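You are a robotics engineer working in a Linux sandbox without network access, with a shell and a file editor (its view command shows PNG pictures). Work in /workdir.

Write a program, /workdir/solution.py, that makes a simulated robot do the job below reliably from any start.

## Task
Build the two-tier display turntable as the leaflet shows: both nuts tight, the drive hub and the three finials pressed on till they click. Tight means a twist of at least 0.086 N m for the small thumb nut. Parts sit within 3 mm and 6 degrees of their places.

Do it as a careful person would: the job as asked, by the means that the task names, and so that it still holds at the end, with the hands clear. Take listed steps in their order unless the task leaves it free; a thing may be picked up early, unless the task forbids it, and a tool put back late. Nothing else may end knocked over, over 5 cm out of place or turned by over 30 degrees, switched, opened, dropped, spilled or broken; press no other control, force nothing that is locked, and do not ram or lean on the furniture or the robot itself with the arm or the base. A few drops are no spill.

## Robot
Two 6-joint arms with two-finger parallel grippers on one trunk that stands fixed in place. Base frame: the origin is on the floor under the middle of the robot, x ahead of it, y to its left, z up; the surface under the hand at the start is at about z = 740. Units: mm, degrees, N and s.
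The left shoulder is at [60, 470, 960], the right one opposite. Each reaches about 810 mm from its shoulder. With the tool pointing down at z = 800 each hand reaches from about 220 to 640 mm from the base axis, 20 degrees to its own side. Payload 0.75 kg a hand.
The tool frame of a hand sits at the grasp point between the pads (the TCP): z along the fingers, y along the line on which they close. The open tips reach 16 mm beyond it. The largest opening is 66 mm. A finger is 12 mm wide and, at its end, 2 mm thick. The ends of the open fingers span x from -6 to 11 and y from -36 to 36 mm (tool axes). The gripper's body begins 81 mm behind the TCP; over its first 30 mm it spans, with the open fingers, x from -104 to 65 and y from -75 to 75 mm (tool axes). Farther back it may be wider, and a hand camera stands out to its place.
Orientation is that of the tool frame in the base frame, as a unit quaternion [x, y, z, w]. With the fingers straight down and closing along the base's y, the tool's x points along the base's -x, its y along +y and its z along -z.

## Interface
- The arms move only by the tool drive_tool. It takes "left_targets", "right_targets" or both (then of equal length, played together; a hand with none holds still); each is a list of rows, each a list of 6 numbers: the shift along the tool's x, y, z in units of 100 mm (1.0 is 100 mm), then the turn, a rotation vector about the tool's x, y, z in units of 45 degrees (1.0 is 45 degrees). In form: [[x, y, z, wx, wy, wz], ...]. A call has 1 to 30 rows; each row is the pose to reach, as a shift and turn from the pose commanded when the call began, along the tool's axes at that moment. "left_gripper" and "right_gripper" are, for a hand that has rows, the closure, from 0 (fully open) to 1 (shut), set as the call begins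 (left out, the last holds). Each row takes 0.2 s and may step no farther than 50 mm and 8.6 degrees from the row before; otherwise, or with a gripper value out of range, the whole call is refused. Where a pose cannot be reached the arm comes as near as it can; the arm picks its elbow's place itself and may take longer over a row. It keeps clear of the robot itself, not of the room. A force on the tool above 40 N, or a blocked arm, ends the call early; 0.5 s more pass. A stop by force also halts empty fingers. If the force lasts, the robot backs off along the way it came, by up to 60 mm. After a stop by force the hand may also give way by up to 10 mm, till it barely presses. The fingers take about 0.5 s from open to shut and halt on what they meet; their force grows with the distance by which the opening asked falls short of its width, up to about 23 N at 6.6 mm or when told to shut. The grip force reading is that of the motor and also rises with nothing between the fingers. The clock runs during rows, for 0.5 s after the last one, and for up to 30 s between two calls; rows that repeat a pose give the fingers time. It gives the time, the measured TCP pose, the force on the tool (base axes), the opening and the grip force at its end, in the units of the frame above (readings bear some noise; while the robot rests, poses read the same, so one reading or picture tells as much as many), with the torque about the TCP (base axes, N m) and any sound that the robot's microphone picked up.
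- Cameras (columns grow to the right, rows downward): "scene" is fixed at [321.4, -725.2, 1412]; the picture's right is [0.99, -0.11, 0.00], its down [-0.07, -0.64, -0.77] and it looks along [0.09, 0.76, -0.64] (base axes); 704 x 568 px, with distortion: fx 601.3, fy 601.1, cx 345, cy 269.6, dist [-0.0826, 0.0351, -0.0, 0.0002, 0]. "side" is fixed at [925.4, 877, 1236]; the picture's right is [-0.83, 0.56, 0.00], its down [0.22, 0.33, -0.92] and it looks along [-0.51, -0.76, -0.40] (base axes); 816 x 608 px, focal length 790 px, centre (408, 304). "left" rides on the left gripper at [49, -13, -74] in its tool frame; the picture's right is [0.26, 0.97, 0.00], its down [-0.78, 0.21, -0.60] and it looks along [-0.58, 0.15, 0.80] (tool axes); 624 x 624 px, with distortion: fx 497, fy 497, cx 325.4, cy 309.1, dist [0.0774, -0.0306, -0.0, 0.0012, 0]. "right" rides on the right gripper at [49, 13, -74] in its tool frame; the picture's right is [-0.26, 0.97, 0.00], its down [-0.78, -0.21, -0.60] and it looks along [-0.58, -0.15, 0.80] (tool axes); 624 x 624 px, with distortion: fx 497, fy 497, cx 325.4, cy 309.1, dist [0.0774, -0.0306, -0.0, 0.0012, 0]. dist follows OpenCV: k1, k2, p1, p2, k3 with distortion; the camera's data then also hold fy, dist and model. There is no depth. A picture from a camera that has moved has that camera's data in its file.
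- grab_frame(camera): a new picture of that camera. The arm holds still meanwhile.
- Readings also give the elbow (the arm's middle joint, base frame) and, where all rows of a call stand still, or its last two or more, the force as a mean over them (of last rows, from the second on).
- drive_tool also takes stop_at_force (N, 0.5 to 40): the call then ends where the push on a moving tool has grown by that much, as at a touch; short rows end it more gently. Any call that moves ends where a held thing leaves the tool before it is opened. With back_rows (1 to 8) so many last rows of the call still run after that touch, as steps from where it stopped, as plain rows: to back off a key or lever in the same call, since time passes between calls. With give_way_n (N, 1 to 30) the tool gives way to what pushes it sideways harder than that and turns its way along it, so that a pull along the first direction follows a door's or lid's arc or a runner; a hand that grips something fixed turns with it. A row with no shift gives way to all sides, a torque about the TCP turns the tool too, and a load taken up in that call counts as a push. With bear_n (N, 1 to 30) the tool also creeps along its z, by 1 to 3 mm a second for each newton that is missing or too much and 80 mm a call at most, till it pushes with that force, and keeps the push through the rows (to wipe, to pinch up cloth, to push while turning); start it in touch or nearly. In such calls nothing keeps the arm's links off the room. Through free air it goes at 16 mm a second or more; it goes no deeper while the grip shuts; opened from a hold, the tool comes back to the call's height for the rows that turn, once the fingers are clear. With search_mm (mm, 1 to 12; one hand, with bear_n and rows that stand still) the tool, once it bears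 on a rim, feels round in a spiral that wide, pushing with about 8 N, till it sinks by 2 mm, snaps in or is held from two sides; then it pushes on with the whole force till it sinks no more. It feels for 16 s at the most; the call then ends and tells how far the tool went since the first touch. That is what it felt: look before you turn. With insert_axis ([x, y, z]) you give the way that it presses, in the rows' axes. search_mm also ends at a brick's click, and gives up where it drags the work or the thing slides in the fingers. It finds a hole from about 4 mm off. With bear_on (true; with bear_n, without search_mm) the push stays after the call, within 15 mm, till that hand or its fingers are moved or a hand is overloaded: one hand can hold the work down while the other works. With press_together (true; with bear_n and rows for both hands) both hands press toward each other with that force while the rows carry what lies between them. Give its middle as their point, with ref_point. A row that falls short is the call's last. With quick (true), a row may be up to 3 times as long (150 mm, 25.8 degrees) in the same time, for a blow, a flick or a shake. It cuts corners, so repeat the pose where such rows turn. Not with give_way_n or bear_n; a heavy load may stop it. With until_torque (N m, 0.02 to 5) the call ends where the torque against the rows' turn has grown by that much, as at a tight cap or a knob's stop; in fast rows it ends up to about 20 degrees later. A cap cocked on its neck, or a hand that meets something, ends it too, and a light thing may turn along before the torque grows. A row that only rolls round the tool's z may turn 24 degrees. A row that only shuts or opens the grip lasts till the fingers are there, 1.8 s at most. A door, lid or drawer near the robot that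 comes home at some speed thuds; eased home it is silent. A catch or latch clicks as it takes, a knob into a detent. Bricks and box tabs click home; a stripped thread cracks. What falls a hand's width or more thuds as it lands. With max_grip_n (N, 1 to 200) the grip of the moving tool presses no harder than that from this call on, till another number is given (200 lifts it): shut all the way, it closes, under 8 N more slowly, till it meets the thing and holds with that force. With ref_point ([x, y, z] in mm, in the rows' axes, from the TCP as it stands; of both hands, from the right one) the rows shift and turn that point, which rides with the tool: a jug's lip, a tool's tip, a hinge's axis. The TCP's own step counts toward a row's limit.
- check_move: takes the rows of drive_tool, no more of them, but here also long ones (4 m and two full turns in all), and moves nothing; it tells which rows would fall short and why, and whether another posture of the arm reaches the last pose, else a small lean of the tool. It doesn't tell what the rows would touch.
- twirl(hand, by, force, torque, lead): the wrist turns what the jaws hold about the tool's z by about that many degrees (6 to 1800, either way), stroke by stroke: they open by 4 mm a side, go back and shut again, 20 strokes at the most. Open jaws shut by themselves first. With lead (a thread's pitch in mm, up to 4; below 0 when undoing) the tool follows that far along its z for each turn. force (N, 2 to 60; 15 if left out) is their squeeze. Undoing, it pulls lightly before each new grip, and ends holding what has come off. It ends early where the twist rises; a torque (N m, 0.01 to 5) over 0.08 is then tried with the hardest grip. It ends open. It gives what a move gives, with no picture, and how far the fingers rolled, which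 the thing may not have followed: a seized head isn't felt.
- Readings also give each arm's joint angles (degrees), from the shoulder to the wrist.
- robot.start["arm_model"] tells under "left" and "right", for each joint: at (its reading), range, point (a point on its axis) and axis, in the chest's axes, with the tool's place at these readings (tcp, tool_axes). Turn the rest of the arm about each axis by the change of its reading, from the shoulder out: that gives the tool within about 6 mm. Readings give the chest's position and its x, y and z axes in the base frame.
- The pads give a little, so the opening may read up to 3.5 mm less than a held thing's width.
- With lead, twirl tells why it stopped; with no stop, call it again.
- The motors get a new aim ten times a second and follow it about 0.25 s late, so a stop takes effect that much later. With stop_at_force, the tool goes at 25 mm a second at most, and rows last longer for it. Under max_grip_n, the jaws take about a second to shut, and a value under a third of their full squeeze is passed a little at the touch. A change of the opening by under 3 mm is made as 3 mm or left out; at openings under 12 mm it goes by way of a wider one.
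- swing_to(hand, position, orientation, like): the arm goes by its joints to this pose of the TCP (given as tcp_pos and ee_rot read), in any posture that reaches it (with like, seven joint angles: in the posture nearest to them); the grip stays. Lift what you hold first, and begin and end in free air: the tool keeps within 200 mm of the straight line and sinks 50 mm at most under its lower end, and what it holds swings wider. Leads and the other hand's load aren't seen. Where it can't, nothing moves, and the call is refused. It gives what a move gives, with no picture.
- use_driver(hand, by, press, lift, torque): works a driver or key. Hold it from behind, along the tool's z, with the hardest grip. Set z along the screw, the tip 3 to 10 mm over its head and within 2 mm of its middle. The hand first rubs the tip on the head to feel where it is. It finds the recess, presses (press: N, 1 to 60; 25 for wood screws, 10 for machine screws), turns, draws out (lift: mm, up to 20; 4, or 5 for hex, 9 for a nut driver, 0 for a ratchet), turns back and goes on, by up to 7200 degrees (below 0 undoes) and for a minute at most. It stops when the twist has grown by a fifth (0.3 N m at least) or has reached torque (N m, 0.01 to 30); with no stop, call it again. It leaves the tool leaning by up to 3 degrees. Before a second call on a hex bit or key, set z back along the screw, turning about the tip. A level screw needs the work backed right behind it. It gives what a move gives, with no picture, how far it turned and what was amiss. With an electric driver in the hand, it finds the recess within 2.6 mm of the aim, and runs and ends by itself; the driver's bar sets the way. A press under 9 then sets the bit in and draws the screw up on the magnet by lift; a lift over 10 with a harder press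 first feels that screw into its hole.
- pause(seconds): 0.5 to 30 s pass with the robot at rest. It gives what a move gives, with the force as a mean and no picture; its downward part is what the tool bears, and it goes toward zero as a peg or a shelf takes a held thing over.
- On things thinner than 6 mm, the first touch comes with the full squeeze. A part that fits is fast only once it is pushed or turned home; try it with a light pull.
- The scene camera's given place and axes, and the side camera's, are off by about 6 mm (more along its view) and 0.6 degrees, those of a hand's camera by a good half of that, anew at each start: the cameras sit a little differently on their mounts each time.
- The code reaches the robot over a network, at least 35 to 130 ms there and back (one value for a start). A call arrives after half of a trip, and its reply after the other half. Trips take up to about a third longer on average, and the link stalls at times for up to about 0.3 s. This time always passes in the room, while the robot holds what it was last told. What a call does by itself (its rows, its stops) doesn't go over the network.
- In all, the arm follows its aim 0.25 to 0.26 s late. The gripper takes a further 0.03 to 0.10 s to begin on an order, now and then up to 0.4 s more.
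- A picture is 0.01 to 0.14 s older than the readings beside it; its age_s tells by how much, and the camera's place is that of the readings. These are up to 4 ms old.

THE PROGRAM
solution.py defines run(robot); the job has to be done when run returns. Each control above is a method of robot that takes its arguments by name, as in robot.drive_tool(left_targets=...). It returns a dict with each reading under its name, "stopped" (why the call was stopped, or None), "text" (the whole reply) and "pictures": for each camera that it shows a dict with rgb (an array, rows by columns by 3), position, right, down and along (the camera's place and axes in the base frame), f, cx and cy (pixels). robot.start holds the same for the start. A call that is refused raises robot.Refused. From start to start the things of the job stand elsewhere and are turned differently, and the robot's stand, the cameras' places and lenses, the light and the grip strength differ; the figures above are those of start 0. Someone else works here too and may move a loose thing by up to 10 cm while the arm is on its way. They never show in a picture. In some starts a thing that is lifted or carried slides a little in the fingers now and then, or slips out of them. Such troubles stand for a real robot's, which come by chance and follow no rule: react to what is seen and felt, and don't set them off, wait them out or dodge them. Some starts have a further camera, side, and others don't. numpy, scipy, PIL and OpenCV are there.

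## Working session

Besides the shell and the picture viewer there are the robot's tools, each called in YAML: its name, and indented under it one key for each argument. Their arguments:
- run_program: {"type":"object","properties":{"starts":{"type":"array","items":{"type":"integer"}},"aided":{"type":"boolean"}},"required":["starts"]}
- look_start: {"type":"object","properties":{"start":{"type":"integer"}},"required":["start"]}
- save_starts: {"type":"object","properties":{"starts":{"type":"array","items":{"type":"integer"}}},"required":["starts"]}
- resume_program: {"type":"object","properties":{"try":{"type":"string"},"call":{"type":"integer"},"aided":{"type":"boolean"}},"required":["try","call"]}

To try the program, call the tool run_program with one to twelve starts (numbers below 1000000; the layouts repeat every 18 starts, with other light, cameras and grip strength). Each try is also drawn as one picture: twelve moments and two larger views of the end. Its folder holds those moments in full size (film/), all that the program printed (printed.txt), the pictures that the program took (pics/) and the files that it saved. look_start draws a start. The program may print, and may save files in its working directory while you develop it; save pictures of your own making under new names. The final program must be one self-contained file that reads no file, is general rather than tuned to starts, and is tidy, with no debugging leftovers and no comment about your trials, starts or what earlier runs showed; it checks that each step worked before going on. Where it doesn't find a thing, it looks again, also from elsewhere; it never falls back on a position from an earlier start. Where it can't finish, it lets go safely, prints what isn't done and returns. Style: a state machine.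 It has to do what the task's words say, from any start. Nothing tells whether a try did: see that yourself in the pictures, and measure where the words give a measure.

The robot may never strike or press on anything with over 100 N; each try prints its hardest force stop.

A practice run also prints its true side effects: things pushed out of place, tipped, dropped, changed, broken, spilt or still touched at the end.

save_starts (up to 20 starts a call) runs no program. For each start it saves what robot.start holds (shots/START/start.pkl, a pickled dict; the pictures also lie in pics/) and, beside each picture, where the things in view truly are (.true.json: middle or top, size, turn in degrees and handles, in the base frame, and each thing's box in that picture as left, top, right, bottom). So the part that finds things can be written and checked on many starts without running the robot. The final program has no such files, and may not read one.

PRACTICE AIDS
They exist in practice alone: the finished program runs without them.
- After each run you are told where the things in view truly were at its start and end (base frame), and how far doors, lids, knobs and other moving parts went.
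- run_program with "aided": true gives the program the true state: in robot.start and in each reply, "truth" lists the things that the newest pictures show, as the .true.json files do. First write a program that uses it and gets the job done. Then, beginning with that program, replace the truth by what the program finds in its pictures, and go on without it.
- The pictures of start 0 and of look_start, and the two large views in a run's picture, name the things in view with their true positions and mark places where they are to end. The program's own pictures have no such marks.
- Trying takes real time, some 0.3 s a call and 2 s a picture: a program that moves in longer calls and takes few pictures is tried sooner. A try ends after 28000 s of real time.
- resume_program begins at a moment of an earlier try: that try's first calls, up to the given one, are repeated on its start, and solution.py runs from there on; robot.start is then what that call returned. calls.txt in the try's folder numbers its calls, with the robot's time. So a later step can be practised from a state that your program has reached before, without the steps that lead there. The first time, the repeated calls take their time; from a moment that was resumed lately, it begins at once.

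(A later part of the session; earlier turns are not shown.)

```bash
cd /workdir; cat src/h_find.py src/j_scene.py
```

```text
from g_world import *  # dev

# ---------------------------------------------------------------------------
# Finding large things in pictures, and calibrating the arms on them
# ---------------------------------------------------------------------------

MAT_COLOUR = np.array([1.12, 1.0, 0.825])


def peaks(view, kind, level, face, yaws, count=3):
    """Likely poses of a flat thing at a level, from the edges of its face at that height."""
    grid = np.stack(np.meshgrid(*[np.arange(-450, 450, 2.5)] * 2, [0], indexing='ij'), -1)[:, :, 0]
    grid += view.on_level(view.middle, level + face)
    uv = view.project(grid)
    lab = sample(cv2.GaussianBlur(view.lab, (0, 0), 1.2), uv)
    gx, gy = np.gradient(lab, axis=(0, 1))
    scale = view.bare_of_fingers(uv) / ((gx**2 + gy**2).sum(2) + (0.04 * (lab[..., 0] + 30))**2)
    fields = [cv2.GaussianBlur(np.float32(f.sum(2) * scale), (0, 0), 1.0) for f in (gx**2 - gy**2, 2 * gx * gy)]
    edges = kind.shape.edges
    edges = edges[(np.abs(edges[:, 2] - face) < 4.5) & (np.abs(edges[:, 5]) < 0.1)]
    reach = int(np.abs(edges[:, :2]).max() * 1.45 / 2.5) + 1
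    best, best_yaw = np.full(uv.shape[:2], -1.0), np.zeros(uv.shape[:2])
    for yaw in yaws:
        cells = np.round(apply(rz(yaw), edges[:, :3])[:, :2] / 2.5).astype(int) + reach
        angle = 2 * (np.arctan2(edges[:, 4], edges[:, 3]) + np.radians(yaw + 90))
        score = 0
        for field, weight in zip(fields, (np.cos(angle), np.sin(angle))):
            kernel = np.zeros((2 * reach + 1,) * 2, np.float32)
            np.add.at(kernel, tuple(cells.T), weight / len(edges))
            score = score + cv2.filter2D(field, -1, kernel, borderType=cv2.BORDER_CONSTANT)
        best_yaw[score > best] = yaw
        best = np.maximum(best, score)
    found = []
    for _ in range(count):
        i, j = np.unravel_index(best.argmax(), best.shape)
        found.append((float(best[i, j]), shift(*grid[i, j, :2], level) @ rz(best_yaw[i, j])))
        best[max(i - 8, 0):i + 9, max(j - 8, 0):j + 9] = -1
    return found


def best_yaw(view, shape, pose, others=(), least_gain=5):
    """By how much to turn a disc about its axis so that its three holes, sleeves or pillars lie where they show.

    A turn has to make least_gain more edge samples fit.
    """
    coarse = view.shrunk(1.4 / view.scale_at(pose[:3, 3]))

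    def agreement(yaw):
        edges = coarse.edges(shape, pose @ rz(yaw), others)
        marks = np.abs(np.linalg.norm(edges.points[:, :2], axis=1) - PILLAR_RADIUS) < 10
        return coarse.agreement(edges, pose @ rz(yaw))[marks] if marks.any() else np.zeros(1)

    here = agreement(0)
    if here.mean() > 0.42 and len(here) > 20:
        return 0.0
    gain, yaw = max(((agreement(yaw) - 0.25).sum(), yaw) for yaw in np.arange(-60, 60, 1.5))
    log('   yaw', round(here.mean(), 2), len(here), yaw, round(gain, 1), agreement(yaw).mean().round(2))  # dev
    return yaw if gain > max((here - 0.25).sum(), 0) + least_gain else 0.0


def fit_large(view, kind, guess, reach, others=()):
    """A large thing in a view, from a guess that may be off by some pixels and, at first, in size."""
    best = None
    for nearer in (0, 12, -12, 24, -24):
        towards = unit(view.pose[:3, 3] - guess[:3, 3]) * nearer
        pose = view.slide(kind.shape, shift(*towards) @ guess, reach, others)[0]
        loose = doubt(pose, [20, 20, 20, 6, 6, 6])
        pose = view.fit(kind.shape, pose, loose, (10, 8, 6, 4, 3, 2, 1.5), others).pose
        if kind is not BASE:
            pose = pose @ rz(best_yaw(view, kind.shape, pose, others))
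        fit = view.fit(kind.shape, pose, loose, (3, 1.5, 1.2), others)
        if best is None or fit.score > best.score:
            best = fit
        if best.score > 0.55:
            break
    return best


def fit_near(view, shape, pose, up, others):
    """The fit of a large shape that lies within a few mm of a pose; up is the doubt about its height."""
    stiffness, best = doubt(pose, [3, 3, up, 0.3, 0.3, 1.5]), None
    starts = [pose, view.slide(shape, pose, 10, others)[0]] + [shift(*polar(3, a)) @ pose for a in range(0, 360, 90)]
    for number, start in enumerate(starts):
        fit = view.fit(shape, start, stiffness, (3, 2, 1.3, 1.2), others, pose)
        best = fit if best is None or fit.score > best.score else best
        if best.score > (0.62 if number else 0.7):
            break
    return best


def find_moved(view, shape, pose, others):
    """The fit of a large shape that may have slid and turned on the level."""
    edges = view.edges(shape, pose, others)
    coarse, options = view.shrunk(0.8 / view.scale_at(pose[:3, 3])), []
    if len(edges.points) < 120:
        return Fit(pose, 0.0, 0, None)
    for x, y, yaw in product((-30, -10, 10, 30), (-30, -10, 10, 30), (-5, 0, 5)):
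        start, score = coarse.slide(shape, shift(x, y) @ pose @ rz(yaw), 10, others)
        options.append((score, placed(start, view.on_level(view.project(start[:3, 3]), pose[2, 3]))))
    fits = []
    for _, start in sorted(options, key=lambda option: -option[0])[:4]:
        stiffness = doubt(start, [15, 15, 1.0, 0.3, 0.3, 4])
        rough = coarse.fit(shape, start, stiffness, (4, 3, 2, 1.5), others)
        fits.append(view.fit(shape, rough.pose, stiffness, (3, 2, 1.3, 1.2), others, start))
    return max(fits, key=lambda fit: fit.score)


def find_large(views, kind, level=TABLE_TOP + MAT + 10):
    """The best sighting of the base, the platter or the tier in some views, as (view, fit), or None."""
    face = {BASE: 4, PLATTER: 5, TIER: 4.9}[kind]
    yaws, turns = (range(-45, 45, 6), (0, 90, 180, 270)) if kind is BASE else (range(0, 120, 10), (0,))
    options = [(score, k, pose) for k, view in enumerate(views)
               for score, pose in peaks(view, kind, level, face, yaws, 2)]
    found = []
    for _, k, pose in sorted(options, key=lambda option: -option[0])[:5]:
        fit = max((fit_large(views[k], kind, pose @ rz(yaw), 8) for yaw in turns), key=lambda fit: fit.score)
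        log('large', kind.name, k, round(_, 2), round(fit.score, 2), fit.count, to_twist(fit.pose))  # dev
        if fit.score > 0.45 and fit.count > 0.3 * len(kind.shape.edges) and abs(fit.pose[2, 3] - pose[2, 3]) < 35:
            found.append((views[k], fit))
            if fit.score > 0.65:
                break
    return max(found, key=lambda sighting: sighting[1].score, default=None)


def fit_fingers(arm, view):
    """The camera's pose on the gripper from the fingers' edges, and how well they fit."""
    view = copy(view)
    view.pose, view.blockers, pose = arm.listed_mount, [], np.eye(4)
    stiffness = doubt(pose, [4, 4, 4, 0.4, 0.4, 0.4])
    fit = view.fit(finger_shape(round(view.width)), pose, stiffness, (30, 20, 12, 6, 3, 1.5, 1.2))
    return inv(fit.pose) @ arm.listed_mount, fit.score


def mat_balance(sightings):
    """The gains that give the mat around the sighted things its known colour."""
    colours = []
    for view, thing, fit in sightings:
        ring = [polar(thing.kind.shape.radius + r, a) for r in (20, 35, 50) for a in range(0, 360, 6)]
        ring = np.c_[fit.pose[:2, 3] + ring, np.full(len(ring), fit.pose[2, 3] - PLATE)]
        uv = view.project(ring)
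        colours.append(sample(view.rgb, uv[None])[0, view.bare_of_fingers(uv)] + 4)
    colours = np.concatenate(colours)
    return MAT_COLOUR / np.median(colours / colours[:, 1:2], axis=0)


def sight_landmarks(views, landmarks, reach):
    """The (view, landmark, fit) sightings of landmarks that lie within some pixels of where they are expected."""
    sightings = []
    for view in views:
        for thing in landmarks:
            if view.bare_of_fingers(view.project(thing.centre) + np.array([[0, 0], [0, -60]])).any():
                fit = fit_large(view, thing.kind, thing.pose, reach)
                if fit.score > 0.45 and fit.count > 0.25 * len(thing.kind.shape.edges):
                    fit.pose = thing.kind.nearest(fit.pose, thing.pose)
                    sightings.append((view, thing, fit))
    return sightings


def adjust(arms, landmarks, sightings):
    """Finds the arms' errors and the poses of level landmarks from (view, landmark, fit) sightings."""
    arm_of = np.array([arms.index(view.arm) for view, _, _ in sightings])
    mark_of = [landmarks.index(thing) for _, thing, _ in sightings]
    joints = np.array([view.q for view, _, _ in sightings])
    cameras = np.array([inv(fit.pose) @ view.pose for view, _, fit in sightings])
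    stretch = 1 + 2 * ramp(joints[:, 2], 60, 35)
    weights = np.array([np.linalg.cholesky(inv(inv(fit.information) + np.diag(np.repeat([0.25 * s, 0.05], 3)**2))).T
                        for (_, _, fit), s in zip(sightings, stretch)])
    level = [shift(*thing.pose[:3, 3]) @ rz(heading(thing.pose[:, 0])) for thing in landmarks]
    per_arm = [1.5, 1.5, 1.5, 5, 4, 4] + [8] * 3 + [1] * 3 + [0.6, 0.6, 0.6, 0.12, 0.12, 0.08]
    expected = np.r_[per_arm, per_arm, np.tile([30, 30, 30, 0.05, 0.05, 10], len(landmarks))]

    def adopt(x):
        for arm, (offsets, place, mount) in zip(arms, x[:36].reshape(2, 3, 6)):
            arm.offsets, arm.drift, arm.footing = offsets, place[:3], shift(*place[3:])
            arm.mount = to_pose(mount) @ arm.finger_mount
        for thing, pose, change in zip(landmarks, level, x[36:].reshape(-1, 6)):
            thing.pose = pose @ to_pose(change)

    def misses(x):
        adopt(x)
        seen_from = np.zeros_like(cameras)
        for i, arm in enumerate(arms):
            seen_from[arm_of == i] = arm.tool(joints[arm_of == i]) @ arm.mount
        marks = np.array([thing.pose for thing in landmarks])[mark_of]
        twists = to_twist(cameras @ inv(seen_from) @ marks)
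        twists[:, 5] = wrap(twists[:, 5], np.array([thing.kind.period for thing in landmarks])[mark_of])
        return np.r_[(weights @ twists[..., None]).ravel(), x / expected]

    x = least_squares(misses, 0 * expected, x_scale=expected, loss='soft_l1', f_scale=20, max_nfev=30).x
    x = least_squares(misses, x, x_scale=expected, loss='cauchy', f_scale=3, max_nfev=30).x
    log('calibrated', len(sightings), 'rms', misses(x)[:-len(x)].reshape(-1, 6).std(1).round(1), x[:36].reshape(6, 6),  # dev
        [to_twist(t.pose) for t in landmarks])  # dev
    adopt(x)
from i_spot import *  # dev

# ---------------------------------------------------------------------------
# What is known of the table
# ---------------------------------------------------------------------------

PARTS = (MOTOR, NUT, HUB, BRACKET, ROLLER, PLATTER, PILLAR, TIER, FINIAL)


class Scene:
    """The things that were found, those that were lost from the build, false sightings, and grasps that failed."""

    def __init__(self):
        self.ground, self.things, self.lost, self.phantoms, self.failures = Ground(), [], [], [], []

    @property
    def floor(self):
        return self.ground.floor

    def all(self, kind):
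        return [thing for thing in self.things if thing.kind is kind]

    def missing(self):
        return [kind for kind in PARTS if len(self.all(kind)) < kind.count]

    def loose(self, *kinds):
        return [thing for thing in self.things if thing.kind in kinds and thing.slot is None]

    def placed(self, kind):
        return [thing for thing in self.all(kind) if thing.slot]

    def bears(self, thing):
        return any(other.slot and other.slot.parent is thing for other in self.things)

    def open_slots(self, kind):
        filled = [thing.slot for thing in self.things]
        return [slot for thing in self.things if thing.slot for slot in thing.slots
                if slot.kind is kind and slot not in filled]

    def empty_seats(self, kind, without=None):
        """The slots of the empty fixtures for a kind of part."""
        seat, inside, _ = SEATS.get(kind, (None,) * 3)
        return [Slot(kind, fixture, inside, 13, False) for fixture in self.all(seat)
                if not self.taken(kind, fixture.pose @ inside, without)]

    def fixture_of(self, thing):
        """The fixture in which a part is laid out, or None."""
        return next((slot.parent for slot in self.empty_seats(thing.kind, thing)
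                     if np.less(thing.kind.miss(thing.pose, slot.pose), (3, 8)).all()), None)

    def move(self, thing, pose):
        """Gives a thing a new pose; what sits on it goes along."""
        for other in self.things:
            if other.slot and other.slot.parent is thing:
                self.move(other, pose @ inv(thing.pose) @ other.pose)
        thing.pose = pose

    def heights(self, *without):
        """The map of heights without some things. Lost parts stay in it until they are found."""
        self.lost = [thing for thing in self.lost if thing.kind in self.missing()]
        return Heights([thing for thing in self.things + self.lost if thing not in without], self.ground, *without[:1])

    def ahead(self, kind):
        """This scene with the build as it will stand when a kind of part has its turn."""
        future = copy(self)
        future.things = list(self.things)
        for earlier in PARTS[:PARTS.index(kind)]:
            for slot in future.open_slots(earlier):
                future.things.append(Thing(earlier, slot.pose))
                future.things[-1].slot = slot
        return future

    def around(self, view, point, radius, without=()):
        """The bodies that may hide something near a point, or lie close behind it."""
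        ray = unit(point - view.pose[:3, 3])
        return [thing.body for thing in self.things if thing not in without
                and norm(np.cross(thing.centre - point, ray)) < thing.kind.shape.radius + radius]

    def level_at(self, view, uv):
        """The level of the surface on which a small part lies that shows at these pixels."""
        for kind, top, radius in ((TIER, 4.9, 66), (PLATTER, 5, 90), (BASE, 0, 95)):
            for thing in self.all(kind):
                spot = apply(inv(thing.pose), view.on_level(uv, thing.pose[2, 3] + top + 8))[:2]
                if np.linalg.norm(spot, np.inf if kind is BASE else 2) < radius:
                    return apply(thing.pose, [*spot, top])[2]
        return self.floor - MAT * (self.ground.inset(view.on_level(uv, self.floor + 4)) < 0)

    def add(self, kind, pose, vague=False):
        if kind in SEATED:
            kind = SEATED[kind]
            seat, inside, _ = SEATS[kind]
            if not any(norm(thing.pose[:2, 3] - pose[:2, 3]) < 10 for thing in self.all(seat)):
                self.things.append(Thing(seat, pose))
            pose = pose @ inside
        self.things.append(Thing(kind, pose))
        self.things[-1].vague = vague
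        log('found', kind.name, 'VAGUE' * vague, self.things[-1].centre.round(), to_twist(pose)[3:].round())  # dev

    def forget(self, thing):
        self.lost += [other for other in self.things if other.rests_on(thing) and other.slot]
        self.things = [other for other in self.things if not other.rests_on(thing)]

    def scan(self, fresh, views, lenient):
        """Looks for the missing parts in the fresh ones of some views; if lenient, faint sightings count too."""
        for kind in self.missing():
            for slot in self.open_slots(kind) + self.empty_seats(kind):
                fit = confirm(views, kind, slot.pose, self.around(views[-1], slot.pose[:3, 3], 50))
                if fit.score > kind.faint + 0.12 and kind in self.missing() and not self.taken(kind, fit.pose):
                    self.add(kind, fit.pose)
                    if slot.final:
                        self.seat(self.things[-1], slot)
        for kind in (PLATTER, TIER):
            for level in [self.floor + 10] + [slot.pose[2, 3] for slot in self.open_slots(kind)]:
                sighting = find_large(fresh, kind, level) if kind in self.missing() else None
                if sighting and self.ground.covers(sighting[1].pose[:3, 3]):
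                    self.add(kind, sighting[1].pose)
        faint = []
        for colour, view in product(PATCH_AREAS, fresh):
            faint += self.scan_view(view, views, colour) if self.wanted(colour) else []
        for _, kind, pose in sorted(faint, key=lambda option: -option[0]) if lenient else ():
            refuted = sum(norm(spot[:2] - apply(pose, kind.shape.centre)[:2]) < 12 for spot in self.phantoms) > 1
            if SEATED.get(kind, kind) in self.missing() and not self.taken(kind, pose) and not refuted:
                self.add(kind, pose, True)

    def wanted(self, colour):
        return [kind for kind in SMALL_KINDS if kind.colour == colour and SEATED.get(kind, kind) in self.missing()]

    def coloured(self, colour):
        alike = {'grey', 'steel'} if colour in ('grey', 'steel') else {colour}
        return [thing.body for thing in self.things if alike.intersection(thing.kind.shape.colours)]

    def scan_view(self, view, views, colour):
        """Adds the parts of a colour that show well in a view, and tells those that show faintly."""
        faint = []
        for uv in patches(view, colour, self.floor + 30, view.uncovered(self.coloured(colour), 3)):
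            level, options = self.level_at(view, uv), []
            others = self.around(view, view.on_level(uv, level + 15), 50)
            on_mat = level == self.floor and self.ground.inset(view.on_level(uv, level + 10)) > 10
            for kind in [kind for kind in SMALL_KINDS if kind.colour == colour]:
                for number, fit in enumerate(identify(view, kind, lambda z: view.on_level(uv, level + z), others)):
                    if fit.score > 0.2 and not self.taken(kind, fit.pose) and self.ground.covers(fit.pose[:3, 3]):
                        fit = confirm(views, kind, fit.pose, others, 0.7 if on_mat else 10)
                        usual = number == 0 and kind not in SEATS
                        options.append((fit.rank * (1 if usual else 0.8), kind, fit, usual))
            if not options:
                continue
            _, kind, fit, usual = max(options, key=lambda option: option[0])
            if fit.score > 0.2: log('  patch', view.number, [(k.name, round(float(f.score), 2), round(float(r), 2)) for r, k, f, _ in options], fit.pose[:3, 3].round())  # dev
            if fit.score > 0.5 and fit.rank > 0.36 and kind in self.wanted(colour):
                self.add(kind, fit.pose, not (usual and on_mat))
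            elif fit.score > 0.26:
                faint.append((fit.score, kind, fit.pose))
        return faint

    def study(self, views, thing):
        """Works out anew, from close views, which small part a thing is and how it lies; tells whether one shows."""
        self.things.remove(thing)
        colour, options = thing.kind.colour, []
        others = [other.body for other in self.things
                  if norm(other.centre - thing.centre) < other.kind.shape.radius + 90]
        point = triangulate(views, colour, apply(thing.pose, thing.kind.shape.painted), self.coloured(colour))
        guesses = [(kind, fit.pose) for kind, view in product(self.wanted(colour), views)
                   for fit in identify(view, kind, lambda z: point, others)]
        guesses.append((thing.kind, thing.pose))
        for kind, pose in guesses + [(kind, pose @ PILLAR_UPENDED) for kind, pose in guesses if kind is PILLAR]:
            for tilt, weight in ((0.7, 1), (15, 0.85)):
                fit = confirm(views, kind, confirm(views, kind, pose, others, tilt).pose, others, reach=0)
                if fit.score > kind.faint and not self.taken(kind, fit.pose):
                    options.append((fit.rank * weight * (0.8 if kind in SEATS else 1), kind, fit.pose))
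        log('study', thing.kind.name, thing.centre.round(), point.round(), [(k.name, round(float(r), 2), round(angle_between(p[:3, 2], UP))) for r, k, p in sorted(options, key=lambda o: -o[0])[:6]])  # dev
        if options:
            self.add(*max(options, key=lambda option: option[0])[1:])
            for view in views: show(view, [self.things[-1].body] + others, f'study{view.number}')  # dev
        return bool(options)

    def relocate(self, view, thing):
        """Refines the pose of a loose part from a close view; tells whether it shows there."""
        fixture = self.fixture_of(thing)
        _, inside, kind = SEATS[thing.kind] if fixture else (None, np.eye(4), thing.kind)
        pose, others = (fixture or thing).pose, self.around(view, thing.centre, kind.shape.radius + 8, [thing, fixture])
        if kind in (PLATTER, TIER):
            fit = fit_large(view, kind, pose, 30, others)
        else:
            for seen in (view, view.shrunk(1.6 / view.scale_at(thing.centre))):
                fits = [refine(seen, kind, pose, reach, others, 8 if kind is MOTOR else 1.5) for reach in (0, 2, 7)]
                fit = max(fits, key=lambda fit: fit.score)
                if fit.score > kind.faint:
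                    break
        show(view, [(kind.shape, fit.pose)] + others, f'relocate {kind.name} {fit.score:.2f}')  # dev
        log('relocate', kind.name, round(fit.score, 2), fit.count, to_twist(inv(pose) @ kind.nearest(fit.pose, pose)))  # dev
        if fit.score < kind.faint * (0.6 if kind.miss(fit.pose, pose)[0] < 1.5 else 1):
            return False
        thing.pose = thing.kind.nearest(fit.pose @ inside, thing.pose)
        if fixture:
            fixture.pose = fit.pose
        return True

    def stack(self, root, without):
        """A thing with all that is fast on it as one shape, and the bodies that may hide it."""
        members = [thing for thing in self.things
                   if thing is root or thing.fast and thing.rests_on(root) and thing is not without]
        others = [thing.body for thing in self.things
                  if thing not in members and (thing.slot or thing is without or thing.kind in (PLATTER, TIER))]
        return Group([(thing.kind.shape, inv(root.pose) @ thing.pose) for thing in members]), others

    def anchor(self, view, root, without=None):
        """Refines the pose of the platter or the base under a thing, with all that is on it.

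        Tells whether it shows where it should; None if too little of it is in view.
        """
        while root and root.slot and root.kind not in (BASE, PLATTER):
            root = root.slot.parent
        if root is None:
            return None
        group, others = self.stack(root, without)
        small = view.shrunk(2.2 / view.scale_at((without or root).centre))
        prior = root.slot.pose @ flattened(inv(root.slot.pose) @ root.pose) if root.slot else root.pose
        best = fit_near(small, group, prior, 1.0 if root.slot else 0.2, others)
        if root.kind is PLATTER:
            yaw = best_yaw(view, group, best.pose, others, 16)
            if yaw:
                self.move(root, best.pose @ rz(yaw))
                best = fit_near(small, group, root.pose, 1.0, self.stack(root, without)[1])
        elif best.score < 0.45:
            best = max(best, find_moved(small, group, prior, others), key=lambda fit: fit.score)
        show(view, [(group, best.pose)] + others, f'anchor {best.score:.2f}')  # dev
        log('anchor', root.kind.name, round(best.score, 2), best.count, to_twist(inv(prior) @ best.pose))  # dev
        if best.score < 0.4 or best.count < 40:
            return None if best.count < 40 else False
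        if root.kind is BASE and norm((best.pose - root.pose)[:2, 3]) > 3:
            change = flattened(best.pose) @ inv(flattened(root.pose))
            for thing in self.things:
                if not thing.slot and thing is not without:
                    thing.pose = change @ thing.pose
            self.ground = Ground(change @ self.ground.base)
        self.move(root, best.pose)
        return True

    def gauge(self, view, thing, slot):
        """Measures a part that should stand in a slot, or straight above it; tells whether it shows there."""
        kind, others = thing.kind, self.around(view, thing.centre, thing.kind.shape.radius + 8, [thing])
        seat = kind.nearest(slot.pose, thing.pose)
        if kind in (HUB, PLATTER, TIER):
            seat = seat @ rz(heading((inv(seat) @ thing.pose)[:, 0]))
        small = view.shrunk((2.2 if kind in (PLATTER, TIER) else 3.5) / view.scale_at(thing.centre))
        heights = {0, *(max(round((thing.pose - seat)[2, 3] + change), 0) for change in (-2, 0, 2))}
        fits = [small.fit(kind.shape, start, doubt(start, [0.5, 0.5, 8, 1.5, 1.5, 3]), (3, 2, 1.3), others)
                for start in [shift(z=z) @ seat for z in heights] + [seat @ PILLAR_UPENDED] * (kind is PILLAR)]
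        if kind is PILLAR: log('  ends', [round(fit.score, 2) for fit in fits])  # dev
        fit = max(fits, key=lambda fit: fit.score + 0.02 * fit.pose[:3, 2] @ seat[:3, 2])
        score = fit.score * overlap(view, kind, fit.pose, others)**0.7
        show(view, [(kind.shape, fit.pose)] + others, f'gauge {kind.name} {score:.2f}')  # dev
        log('gauge', kind.name, round(score, 2), fit.count, (fit.pose - seat)[:3, 3], to_twist(inv(kind.nearest(slot.pose, fit.pose)) @ fit.pose)[3:])  # dev
        if score > kind.faint:
            thing.pose = fit.pose
        return score > kind.faint

    def seat(self, thing, slot):
        """Takes a part as placed if it sits in a slot; tells whether it does."""
        kind = thing.kind
        offset = inv(slot.pose) @ kind.nearest(thing.pose, slot.pose)
        aside, height = norm((thing.pose - slot.pose)[:2, 3]), (slot.pose @ offset - slot.pose)[2, 3]
        lean = angle_between(offset[:3, 2], UP)
        turned = kind not in (HUB, PLATTER) and abs(heading(offset[:, 0])) > 5
        if aside > 2.5 or height > slot.leeway or lean > 1 + 80 / kind.shape.radius or turned:
            return False
        thing.slot, thing.fast = slot, thing.fast or kind not in STANDS_PROUD
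        thing.pose = shift(z=0 if thing.fast else max(height, 0)) @ slot.pose @ flattened(offset)
        return True

    def verify(self, view, thing):
        """Whether a view shows a part sitting in its slot."""
        before = thing.pose
        if self.gauge(view, thing, thing.slot) and self.seat(thing, thing.slot):
            return True
        thing.pose = before
        return False

    def taken(self, kind, pose, without=None):
        """Whether a known part already stands there."""
        centre = apply(pose, kind.shape.centre)
        return any(thing.kind in PARTS and thing.kind.shape.clearance(apply(inv(thing.pose), [centre]))[0] < 3
                   for thing in self.things if thing is not without)
```

```bash
cd /workdir; cat src/i_spot.py; cat dev/t.py dev/head.py; ls runs/044_start48 runs/044_start48/ck runs/044_start48/views
```

```text
from h_find import *  # dev

# ---------------------------------------------------------------------------
# Finding small parts by their colour and telling how they lie
# ---------------------------------------------------------------------------

PATCH_AREAS = {'green': (150, 3500), 'blue': (150, 3000), 'red': (150, 1100), 'orange': (70, 900),
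               'brass': (45, 900), 'grey': (50, 420), 'steel': (380, 1400)}
SMALL_KINDS = (MOTOR, BRACKET, HUB, CRADLED, ROLLER, NUT, FINIAL, STANDING, PILLAR)


def patches(view, colour, level, mask):
    """The middles of the patches of a colour that, at that level, have about a part's size."""
    shown = np.uint8(view.colour(colour) > 0.55) & mask
    if colour in ('grey', 'steel'):
        shown &= view.lab[..., 0] > 70
    shown = cv2.morphologyEx(cv2.morphologyEx(shown, cv2.MORPH_OPEN, np.ones((2, 2))), cv2.MORPH_CLOSE, np.ones((5, 5)))
    found = []
    for outline in cv2.findContours(shown, cv2.RETR_EXTERNAL, cv2.CHAIN_APPROX_SIMPLE)[0]:
        hull = cv2.moments(cv2.convexHull(outline))
        if hull['m00'] > 25:
            middle = np.array([hull['m10'], hull['m01']]) / hull['m00']
            point = view.on_level(middle, level)
            low, high = PATCH_AREAS[colour]
            if low < hull['m00'] / view.scale_at(point)**2 < high and norm(point - view.pose[:3, 3]) < 620:
                found.append(middle)
    return found


def overlap(view, kind, pose, others=()):
    """How well the picture's colours around a part agree with its outline, from 0 to 1."""
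    if kind is PILLAR and abs(pose[2, 2]) > 0.7:
        return 0.8
    shape, centre = kind.shape, apply(pose, kind.shape.painted)
    span = np.linspace(-1, 1, 32) * ((12 if kind.colour == 'grey' else shape.radius) + 2) * view.scale_at(centre)
    uv = view.project(centre) + np.stack(np.meshgrid(span, span), -1)
    like, maybe = (sample(view.colour(kind.colour, lenient), uv).ravel() for lenient in (False, True))
    uv = uv.reshape(-1, 2)
    rays = view.rays(uv)
    distance, which = shape.cast(apply(inv(pose), view.pose[:3, 3]), rays @ pose[:3, :3])
    hit = np.isfinite(distance)
    painted = hit & (np.array(shape.colours) != '')[which]
    other = view.depth(rays, list(others), 1.0)
    counts = view.bare_of_fingers(uv) & np.where(hit, painted & (other > distance - 2), np.isinf(other))
    if (painted & counts).sum() < 15:
        return 0.0
    inside, outside = maybe[counts & painted], like[counts & ~painted]
    return float(inside.sum() / (len(inside) + outside.sum()))


def explained(view, kind, pose, others=()):
    """The share of the picture's edges within a part's outline that are the part's own."""
    centre = apply(pose, kind.shape.centre)
    span = np.arange(-1, 1, 1 / 24) * (kind.shape.radius + 1) * view.scale_at(centre)
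    uv = view.project(centre) + np.stack(np.meshgrid(span, span), -1)
    change = sum((sample(view.lab, uv + step) - sample(view.lab, uv - step))**2 for step in np.eye(2)).sum(2).ravel()
    change /= (sample(view.lab, uv)[..., 0].ravel() + 30)**2
    uv = uv.reshape(-1, 2)
    rays = view.rays(uv)
    distance = view.depth(rays, [(kind.shape, pose)], 0.7)
    inside = (distance < view.depth(rays, view.blockers + list(others), 1.5))
    own = view.locate(view.edges(kind.shape, pose, others), pose)[0]
    if not len(own) or not inside.any():
        return 0.0
    weight = (change / (change + 0.08**2))[inside]**2
    return float(weight @ np.exp(-0.5 * (KDTree(own).query(uv[inside])[0] / 2)**2) / weight.sum())


def on_ground(pose, sideways=8, up=3.0, tilt=0.7, turned=20):
    return doubt(pose, [sideways, sideways, up, tilt, tilt, turned])


def refine(view, kind, pose, reach, others=(), tilt=0.7, up=3.0):
    """Fits a part that lies within some mm of a pose; the score also counts its colour."""
    scale = view.scale_at(apply(pose, kind.shape.centre))
    factor = min(1, 1.6 / scale)
    coarse, stiffness = view.shrunk(factor), on_ground(pose, 2 * reach + 4, up, tilt)
    start = coarse.slide(kind.shape, pose, 2 * np.ceil(reach * coarse.f / view.f * scale / 2), others)[0]
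    ray = apply(start, kind.shape.centre) - view.pose[:3, 3]
    start = shift(*(ray * (pose[2, 3] - start[2, 3]) / ray[2])) @ start
    fit = coarse.fit(kind.shape, start, stiffness, (3, 2, 1.3), others)
    fit = view.fit(kind.shape, fit.pose, stiffness, (2.5, 1.5, 1.2), others, start)
    fit.score *= overlap(view, kind, fit.pose, others)**0.7
    return fit


def identify(view, kind, locate, others=()):
    """Fits of a kind of part to a patch of its colour: lying as usual, and in any way that fits better.

    locate gives the place of the patch from its height over the part's bottom.
    """
    coarse, options = view.shrunk(min(1, 1.4 / view.scale_at(locate(10)))), []
    for rest in kind.rests:
        upright, scored, fits = abs(rest[2, 2]) > 0.99, [], []
        middle = apply(rest, kind.shape.painted)
        for yaw in range(0, max(kind.period, 1) if upright else 360, 15):
            start = shift(*locate(middle[2])) @ rz(yaw) @ shift(*-middle) @ rest
            scored.append(coarse.slide(kind.shape, start, 8 if kind is MOTOR else 4, others))
        for pose, _ in sorted(scored, key=lambda option: -option[1])[:3]:
            fits.append(refine(view, kind, placed(pose, [*pose[:2, 3], start[2, 3]]), 3, others))
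            fits[-1].rank = fits[-1].score * explained(coarse, kind, fits[-1].pose, others)
        options.append(max(fits, key=lambda fit: fit.rank))
    rivals = sorted((fit for fit in options[1:] if fit.rank > options[0].rank), key=lambda fit: -fit.rank)
    return options[:1] + rivals[:2]


def triangulate(views, colour, point, alike):
    """Where the patches of a colour meet that show near a point in several views."""
    rows, values = [0.05 * np.eye(3)], [0.05 * point]
    for view in views:
        found = np.reshape(patches(view, colour, point[2], view.uncovered(alike, 3)), (-1, 2))
        apart = np.linalg.norm(found - view.project(point), axis=1) / view.scale_at(point)
        if apart.min(initial=np.inf) < 30:
            ray = view.rays(found)[apart.argmin()]
            rows.append(np.eye(3) - np.outer(ray, ray))
            values.append(rows[-1] @ view.pose[:3, 3])
    return np.linalg.lstsq(np.concatenate(rows), np.concatenate(values), rcond=None)[0]


def in_sight(view, kind, pose, others=()):
    """Whether most of a part lies in the picture, clear of the fingers, and enough of it is not hidden."""
    corners = apply(pose, kind.shape.corners[::len(kind.shape.corners) // 24 + 1])
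    points = 0.9 * corners + 0.1 * corners.mean(0)
    return (apply(inv(view.pose), corners)[:, 2].min() > 20 and view.sees(points).mean() > 0.75
            and view.sees(points, others).mean() > 0.4)


def merge(kind, pose, fits, stiffness):
    """The pose that agrees best with a first one and with fits from several views."""
    slop = np.diag(np.repeat([0.8, 0.3], 3)**2)
    twists = [to_twist(inv(pose) @ kind.nearest(fit.pose, pose)) for fit in fits]
    weights = [inv(inv(fit.information) + slop) * fit.score for fit in fits]
    trust = np.ones(len(fits))
    for _ in range(5):
        change = np.linalg.solve(stiffness + sum(t * w for t, w in zip(trust, weights)),
                                 sum(t * w @ twist for t, w, twist in zip(trust, weights, twists)))
        trust = [1 / (1 + (twist - change) @ w @ (twist - change) / 6) for w, twist in zip(weights, twists)]
    return pose @ to_pose(change)


def confirm(views, kind, pose, others=(), tilt=0.7, reach=7):
    """A part's fit to all the views that should show it."""
    centre = apply(pose, kind.shape.centre)
    views = [view for view in views if view.scale_at(centre) > 0.85 and in_sight(view, kind, pose, others)]
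    views = sorted(views, key=lambda view: -view.scale_at(centre))[:5]
    if not views:
        return Fit(pose, 0.0, 0, None)
    fits = [refine(view, kind, pose, reach, others, tilt, 6) for view in views]
    best = sorted(zip(fits, views), key=lambda pair: -pair[0].score)[:3]
    shares = [explained(view.shrunk(1.4 / view.scale_at(centre)), kind, fit.pose, others) for fit, view in best]
    found = Fit(merge(kind, pose, fits, on_ground(pose, 20, 6, 20)), np.mean([fit.score for fit, _ in best]), 0, None)
    found.rank = found.score * np.sqrt(np.mean(shares))
    return found


def fit_held(view, kind, pose):
    """Fits a part between the fingers, where it may have slid or swivelled. Its distance shows poorly."""
    scale, shape, fits = view.scale_at(apply(view.tool, TIP)), copy(kind.shape), []
    coarse, fine, pivot = view.shrunk(1.5 / scale), view.shrunk(3.5 / scale), view.tool @ shift(*TIP - 4 * UP)
    shape.colours = [colour.replace('brass', '') for colour in shape.colours]
    for pitch in (0, 0, -10, 10, -25, 25):
        guess = start = pivot @ ry(pitch) @ inv(pivot) @ pose
        stiffness = doubt(start, [6, 0.7, 6, 1.5, 3, 3], pivot)
        if fits:
            guess = coarse.slide(kind.shape, start, 8)[0]
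            guess = coarse.fit(kind.shape, guess, stiffness, (3, 2, 1.3), (), start).pose
        fits.append(fine.fit(shape, guess, stiffness, (3.5, 2.5, 1.5, 1.2)[bool(fits):], (), start))
        fits[-1].rank -= np.dot(kind.miss(fits[-1].pose, pose), (0.015, 0.01))
        if len(fits) > 1 and max(fit.rank for fit in fits) > 0.55:
            break
    best = max(fits, key=lambda fit: fit.rank)
    centre = apply(best.pose, shape.centre)
    ray, moved = unit(centre - view.pose[:3, 3]), centre - apply(pose, shape.centre)
    likely = 0.5 + shape.radius / 20 + norm(np.cross(moved, ray))
    best.pose = shift(*(np.clip(moved @ ray, -likely, likely) - moved @ ray) * ray) @ best.pose
    dump('held', view, kind.name, pose, best.pose, best.score)  # dev
    show(view, [(kind.shape, best.pose)], f'held {best.score:.2f}')  # dev
    return best
import sys;sys.path.insert(0,'/workdir/src');sys.path.insert(0,'/workdir/dev')
import pickle,glob,time,json
from m_job import *
import devlog
from mont import mont
from d import pk,draw,top
class Fake:
    Refused=RuntimeError
    def __init__(s,n=1): s.start=pk(f'/workdir/shots/{n}/start.pkl')
def lview(f,arms=None):
    j=pk(f);p=j['picture'];p['rgb']=cv2.imdecode(p['jpg'],1)[:,:,::-1]
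    if arms: a=arms[j['side']=='right']
    else:
        a=Arm(Fake(),j['side']);a.offsets,a.mount,a.drift,a.footing=j['offsets'],j['mount'],j.get('drift',a.drift),j.get('footing',a.footing)
    if not arms: a.balance=j.get('balance',a.balance)
    a.width=j['width'];v=a.view(p);v.number=int(f[-8:-4]);return v
def crop(v,P,half,things=(),sc=400,gam=0.75,text=None):
    c=v.project(np.array(P,float));r=max(half*v.f/np.linalg.norm(P-v.pose[:3,3]),6)
    im=cv2.resize(draw(v,list(things),sc/2/int(r),(*c,r),gam=gam),(sc,sc),interpolation=cv2.INTER_AREA)
    if text: cv2.putText(im,text,(3,14),0,0.45,(0,0,0),3);cv2.putText(im,text,(3,14),0,0.45,(0,255,255),1)
    return im
def load(run,n=None):
    job=devlog.restore(sorted(glob.glob(f'runs/{run}/ck/*.pkl'))[0] if n is None else f'runs/{run}/ck/{n:04d}.pkl');job.views=[lview(f,job.arms) for f in sorted(glob.glob(f'runs/{run}/views/*.pkl'))[:28]];return job
def truth(start):
    out={}
    for f in glob.glob(f'shots/{start%18}/pics/*true.json'):
        j=json.load(open(f))
        for t in j if isinstance(j,list) else j['things']: out[(t['name'],*t['centre'])]=t
    return list(out.values())
import os,sys,traceback
os.environ['OMP_NUM_THREADS']=os.environ['OPENBLAS_NUM_THREADS']='1'
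sys.path.insert(0,'/workdir/src')
import devlog,m_job
from m_job import *
def resume(robot,run,n):
    spy=devlog.Spy(robot,n);job=devlog.restore(f'/workdir/runs/{run}/ck/{n:04d}.pkl',spy);return job
def drive(job,state,until=None):
    Refused=job.arms[0].robot.Refused
    while state and not (until and until(state)):
        try: state=state()
        except (Stopped,Refused,ValueError,cv2.error) as e:
            if not isinstance(e,Stopped): print(traceback.format_exc());devlog.log('RECOVER EXC',repr(e)[:200])
            state=job.recover
    return state
runs/044_start48:
calls.txt
ck
dbg
film
film.png
log.txt
pics
printed.txt
solution.py
trace.txt
views

runs/044_start48/ck:
1114.pkl
1120.pkl
1126.pkl
1128.pkl
1195.pkl
1254.pkl
1313.pkl

runs/044_start48/views:
1116.pkl
1118.pkl
1120.pkl
1122.pkl
1124.pkl
1126.pkl
1128.pkl
1130.pkl
1132.pkl
1134.pkl
1136.pkl
1138.pkl
1140.pkl
1142.pkl
1144.pkl
1146.pkl
1148.pkl
1151.pkl
1153.pkl
1155.pkl
1157.pkl
1159.pkl
1161.pkl
1163.pkl
1165.pkl
1167.pkl
1169.pkl
1172.pkl
1174.pkl
1177.pkl
1179.pkl
1181.pkl
1183.pkl
1185.pkl
1187.pkl
1189.pkl
1191.pkl
1193.pkl
1195.pkl
1197.pkl
1199.pkl
1201.pkl
1203.pkl
1205.pkl
1207.pkl
1210.pkl
1212.pkl
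1214.pkl
1216.pkl
1218.pkl
1220.pkl
1222.pkl
1224.pkl
1226.pkl
1228.pkl
1231.pkl
1233.pkl
1236.pkl
1238.pkl
1240.pkl
1242.pkl
1244.pkl
1246.pkl
1248.pkl
1250.pkl
1252.pkl
1254.pkl
1256.pkl
1258.pkl
1260.pkl
1262.pkl
1264.pkl
1266.pkl
1269.pkl
1271.pkl
1273.pkl
1275.pkl
1277.pkl
1279.pkl
1281.pkl
1283.pkl
1285.pkl
1287.pkl
1290.pkl
1292.pkl
1295.pkl
1297.pkl
1299.pkl
1301.pkl
1303.pkl
1305.pkl
1307.pkl
1309.pkl
1311.pkl
1313.pkl
```

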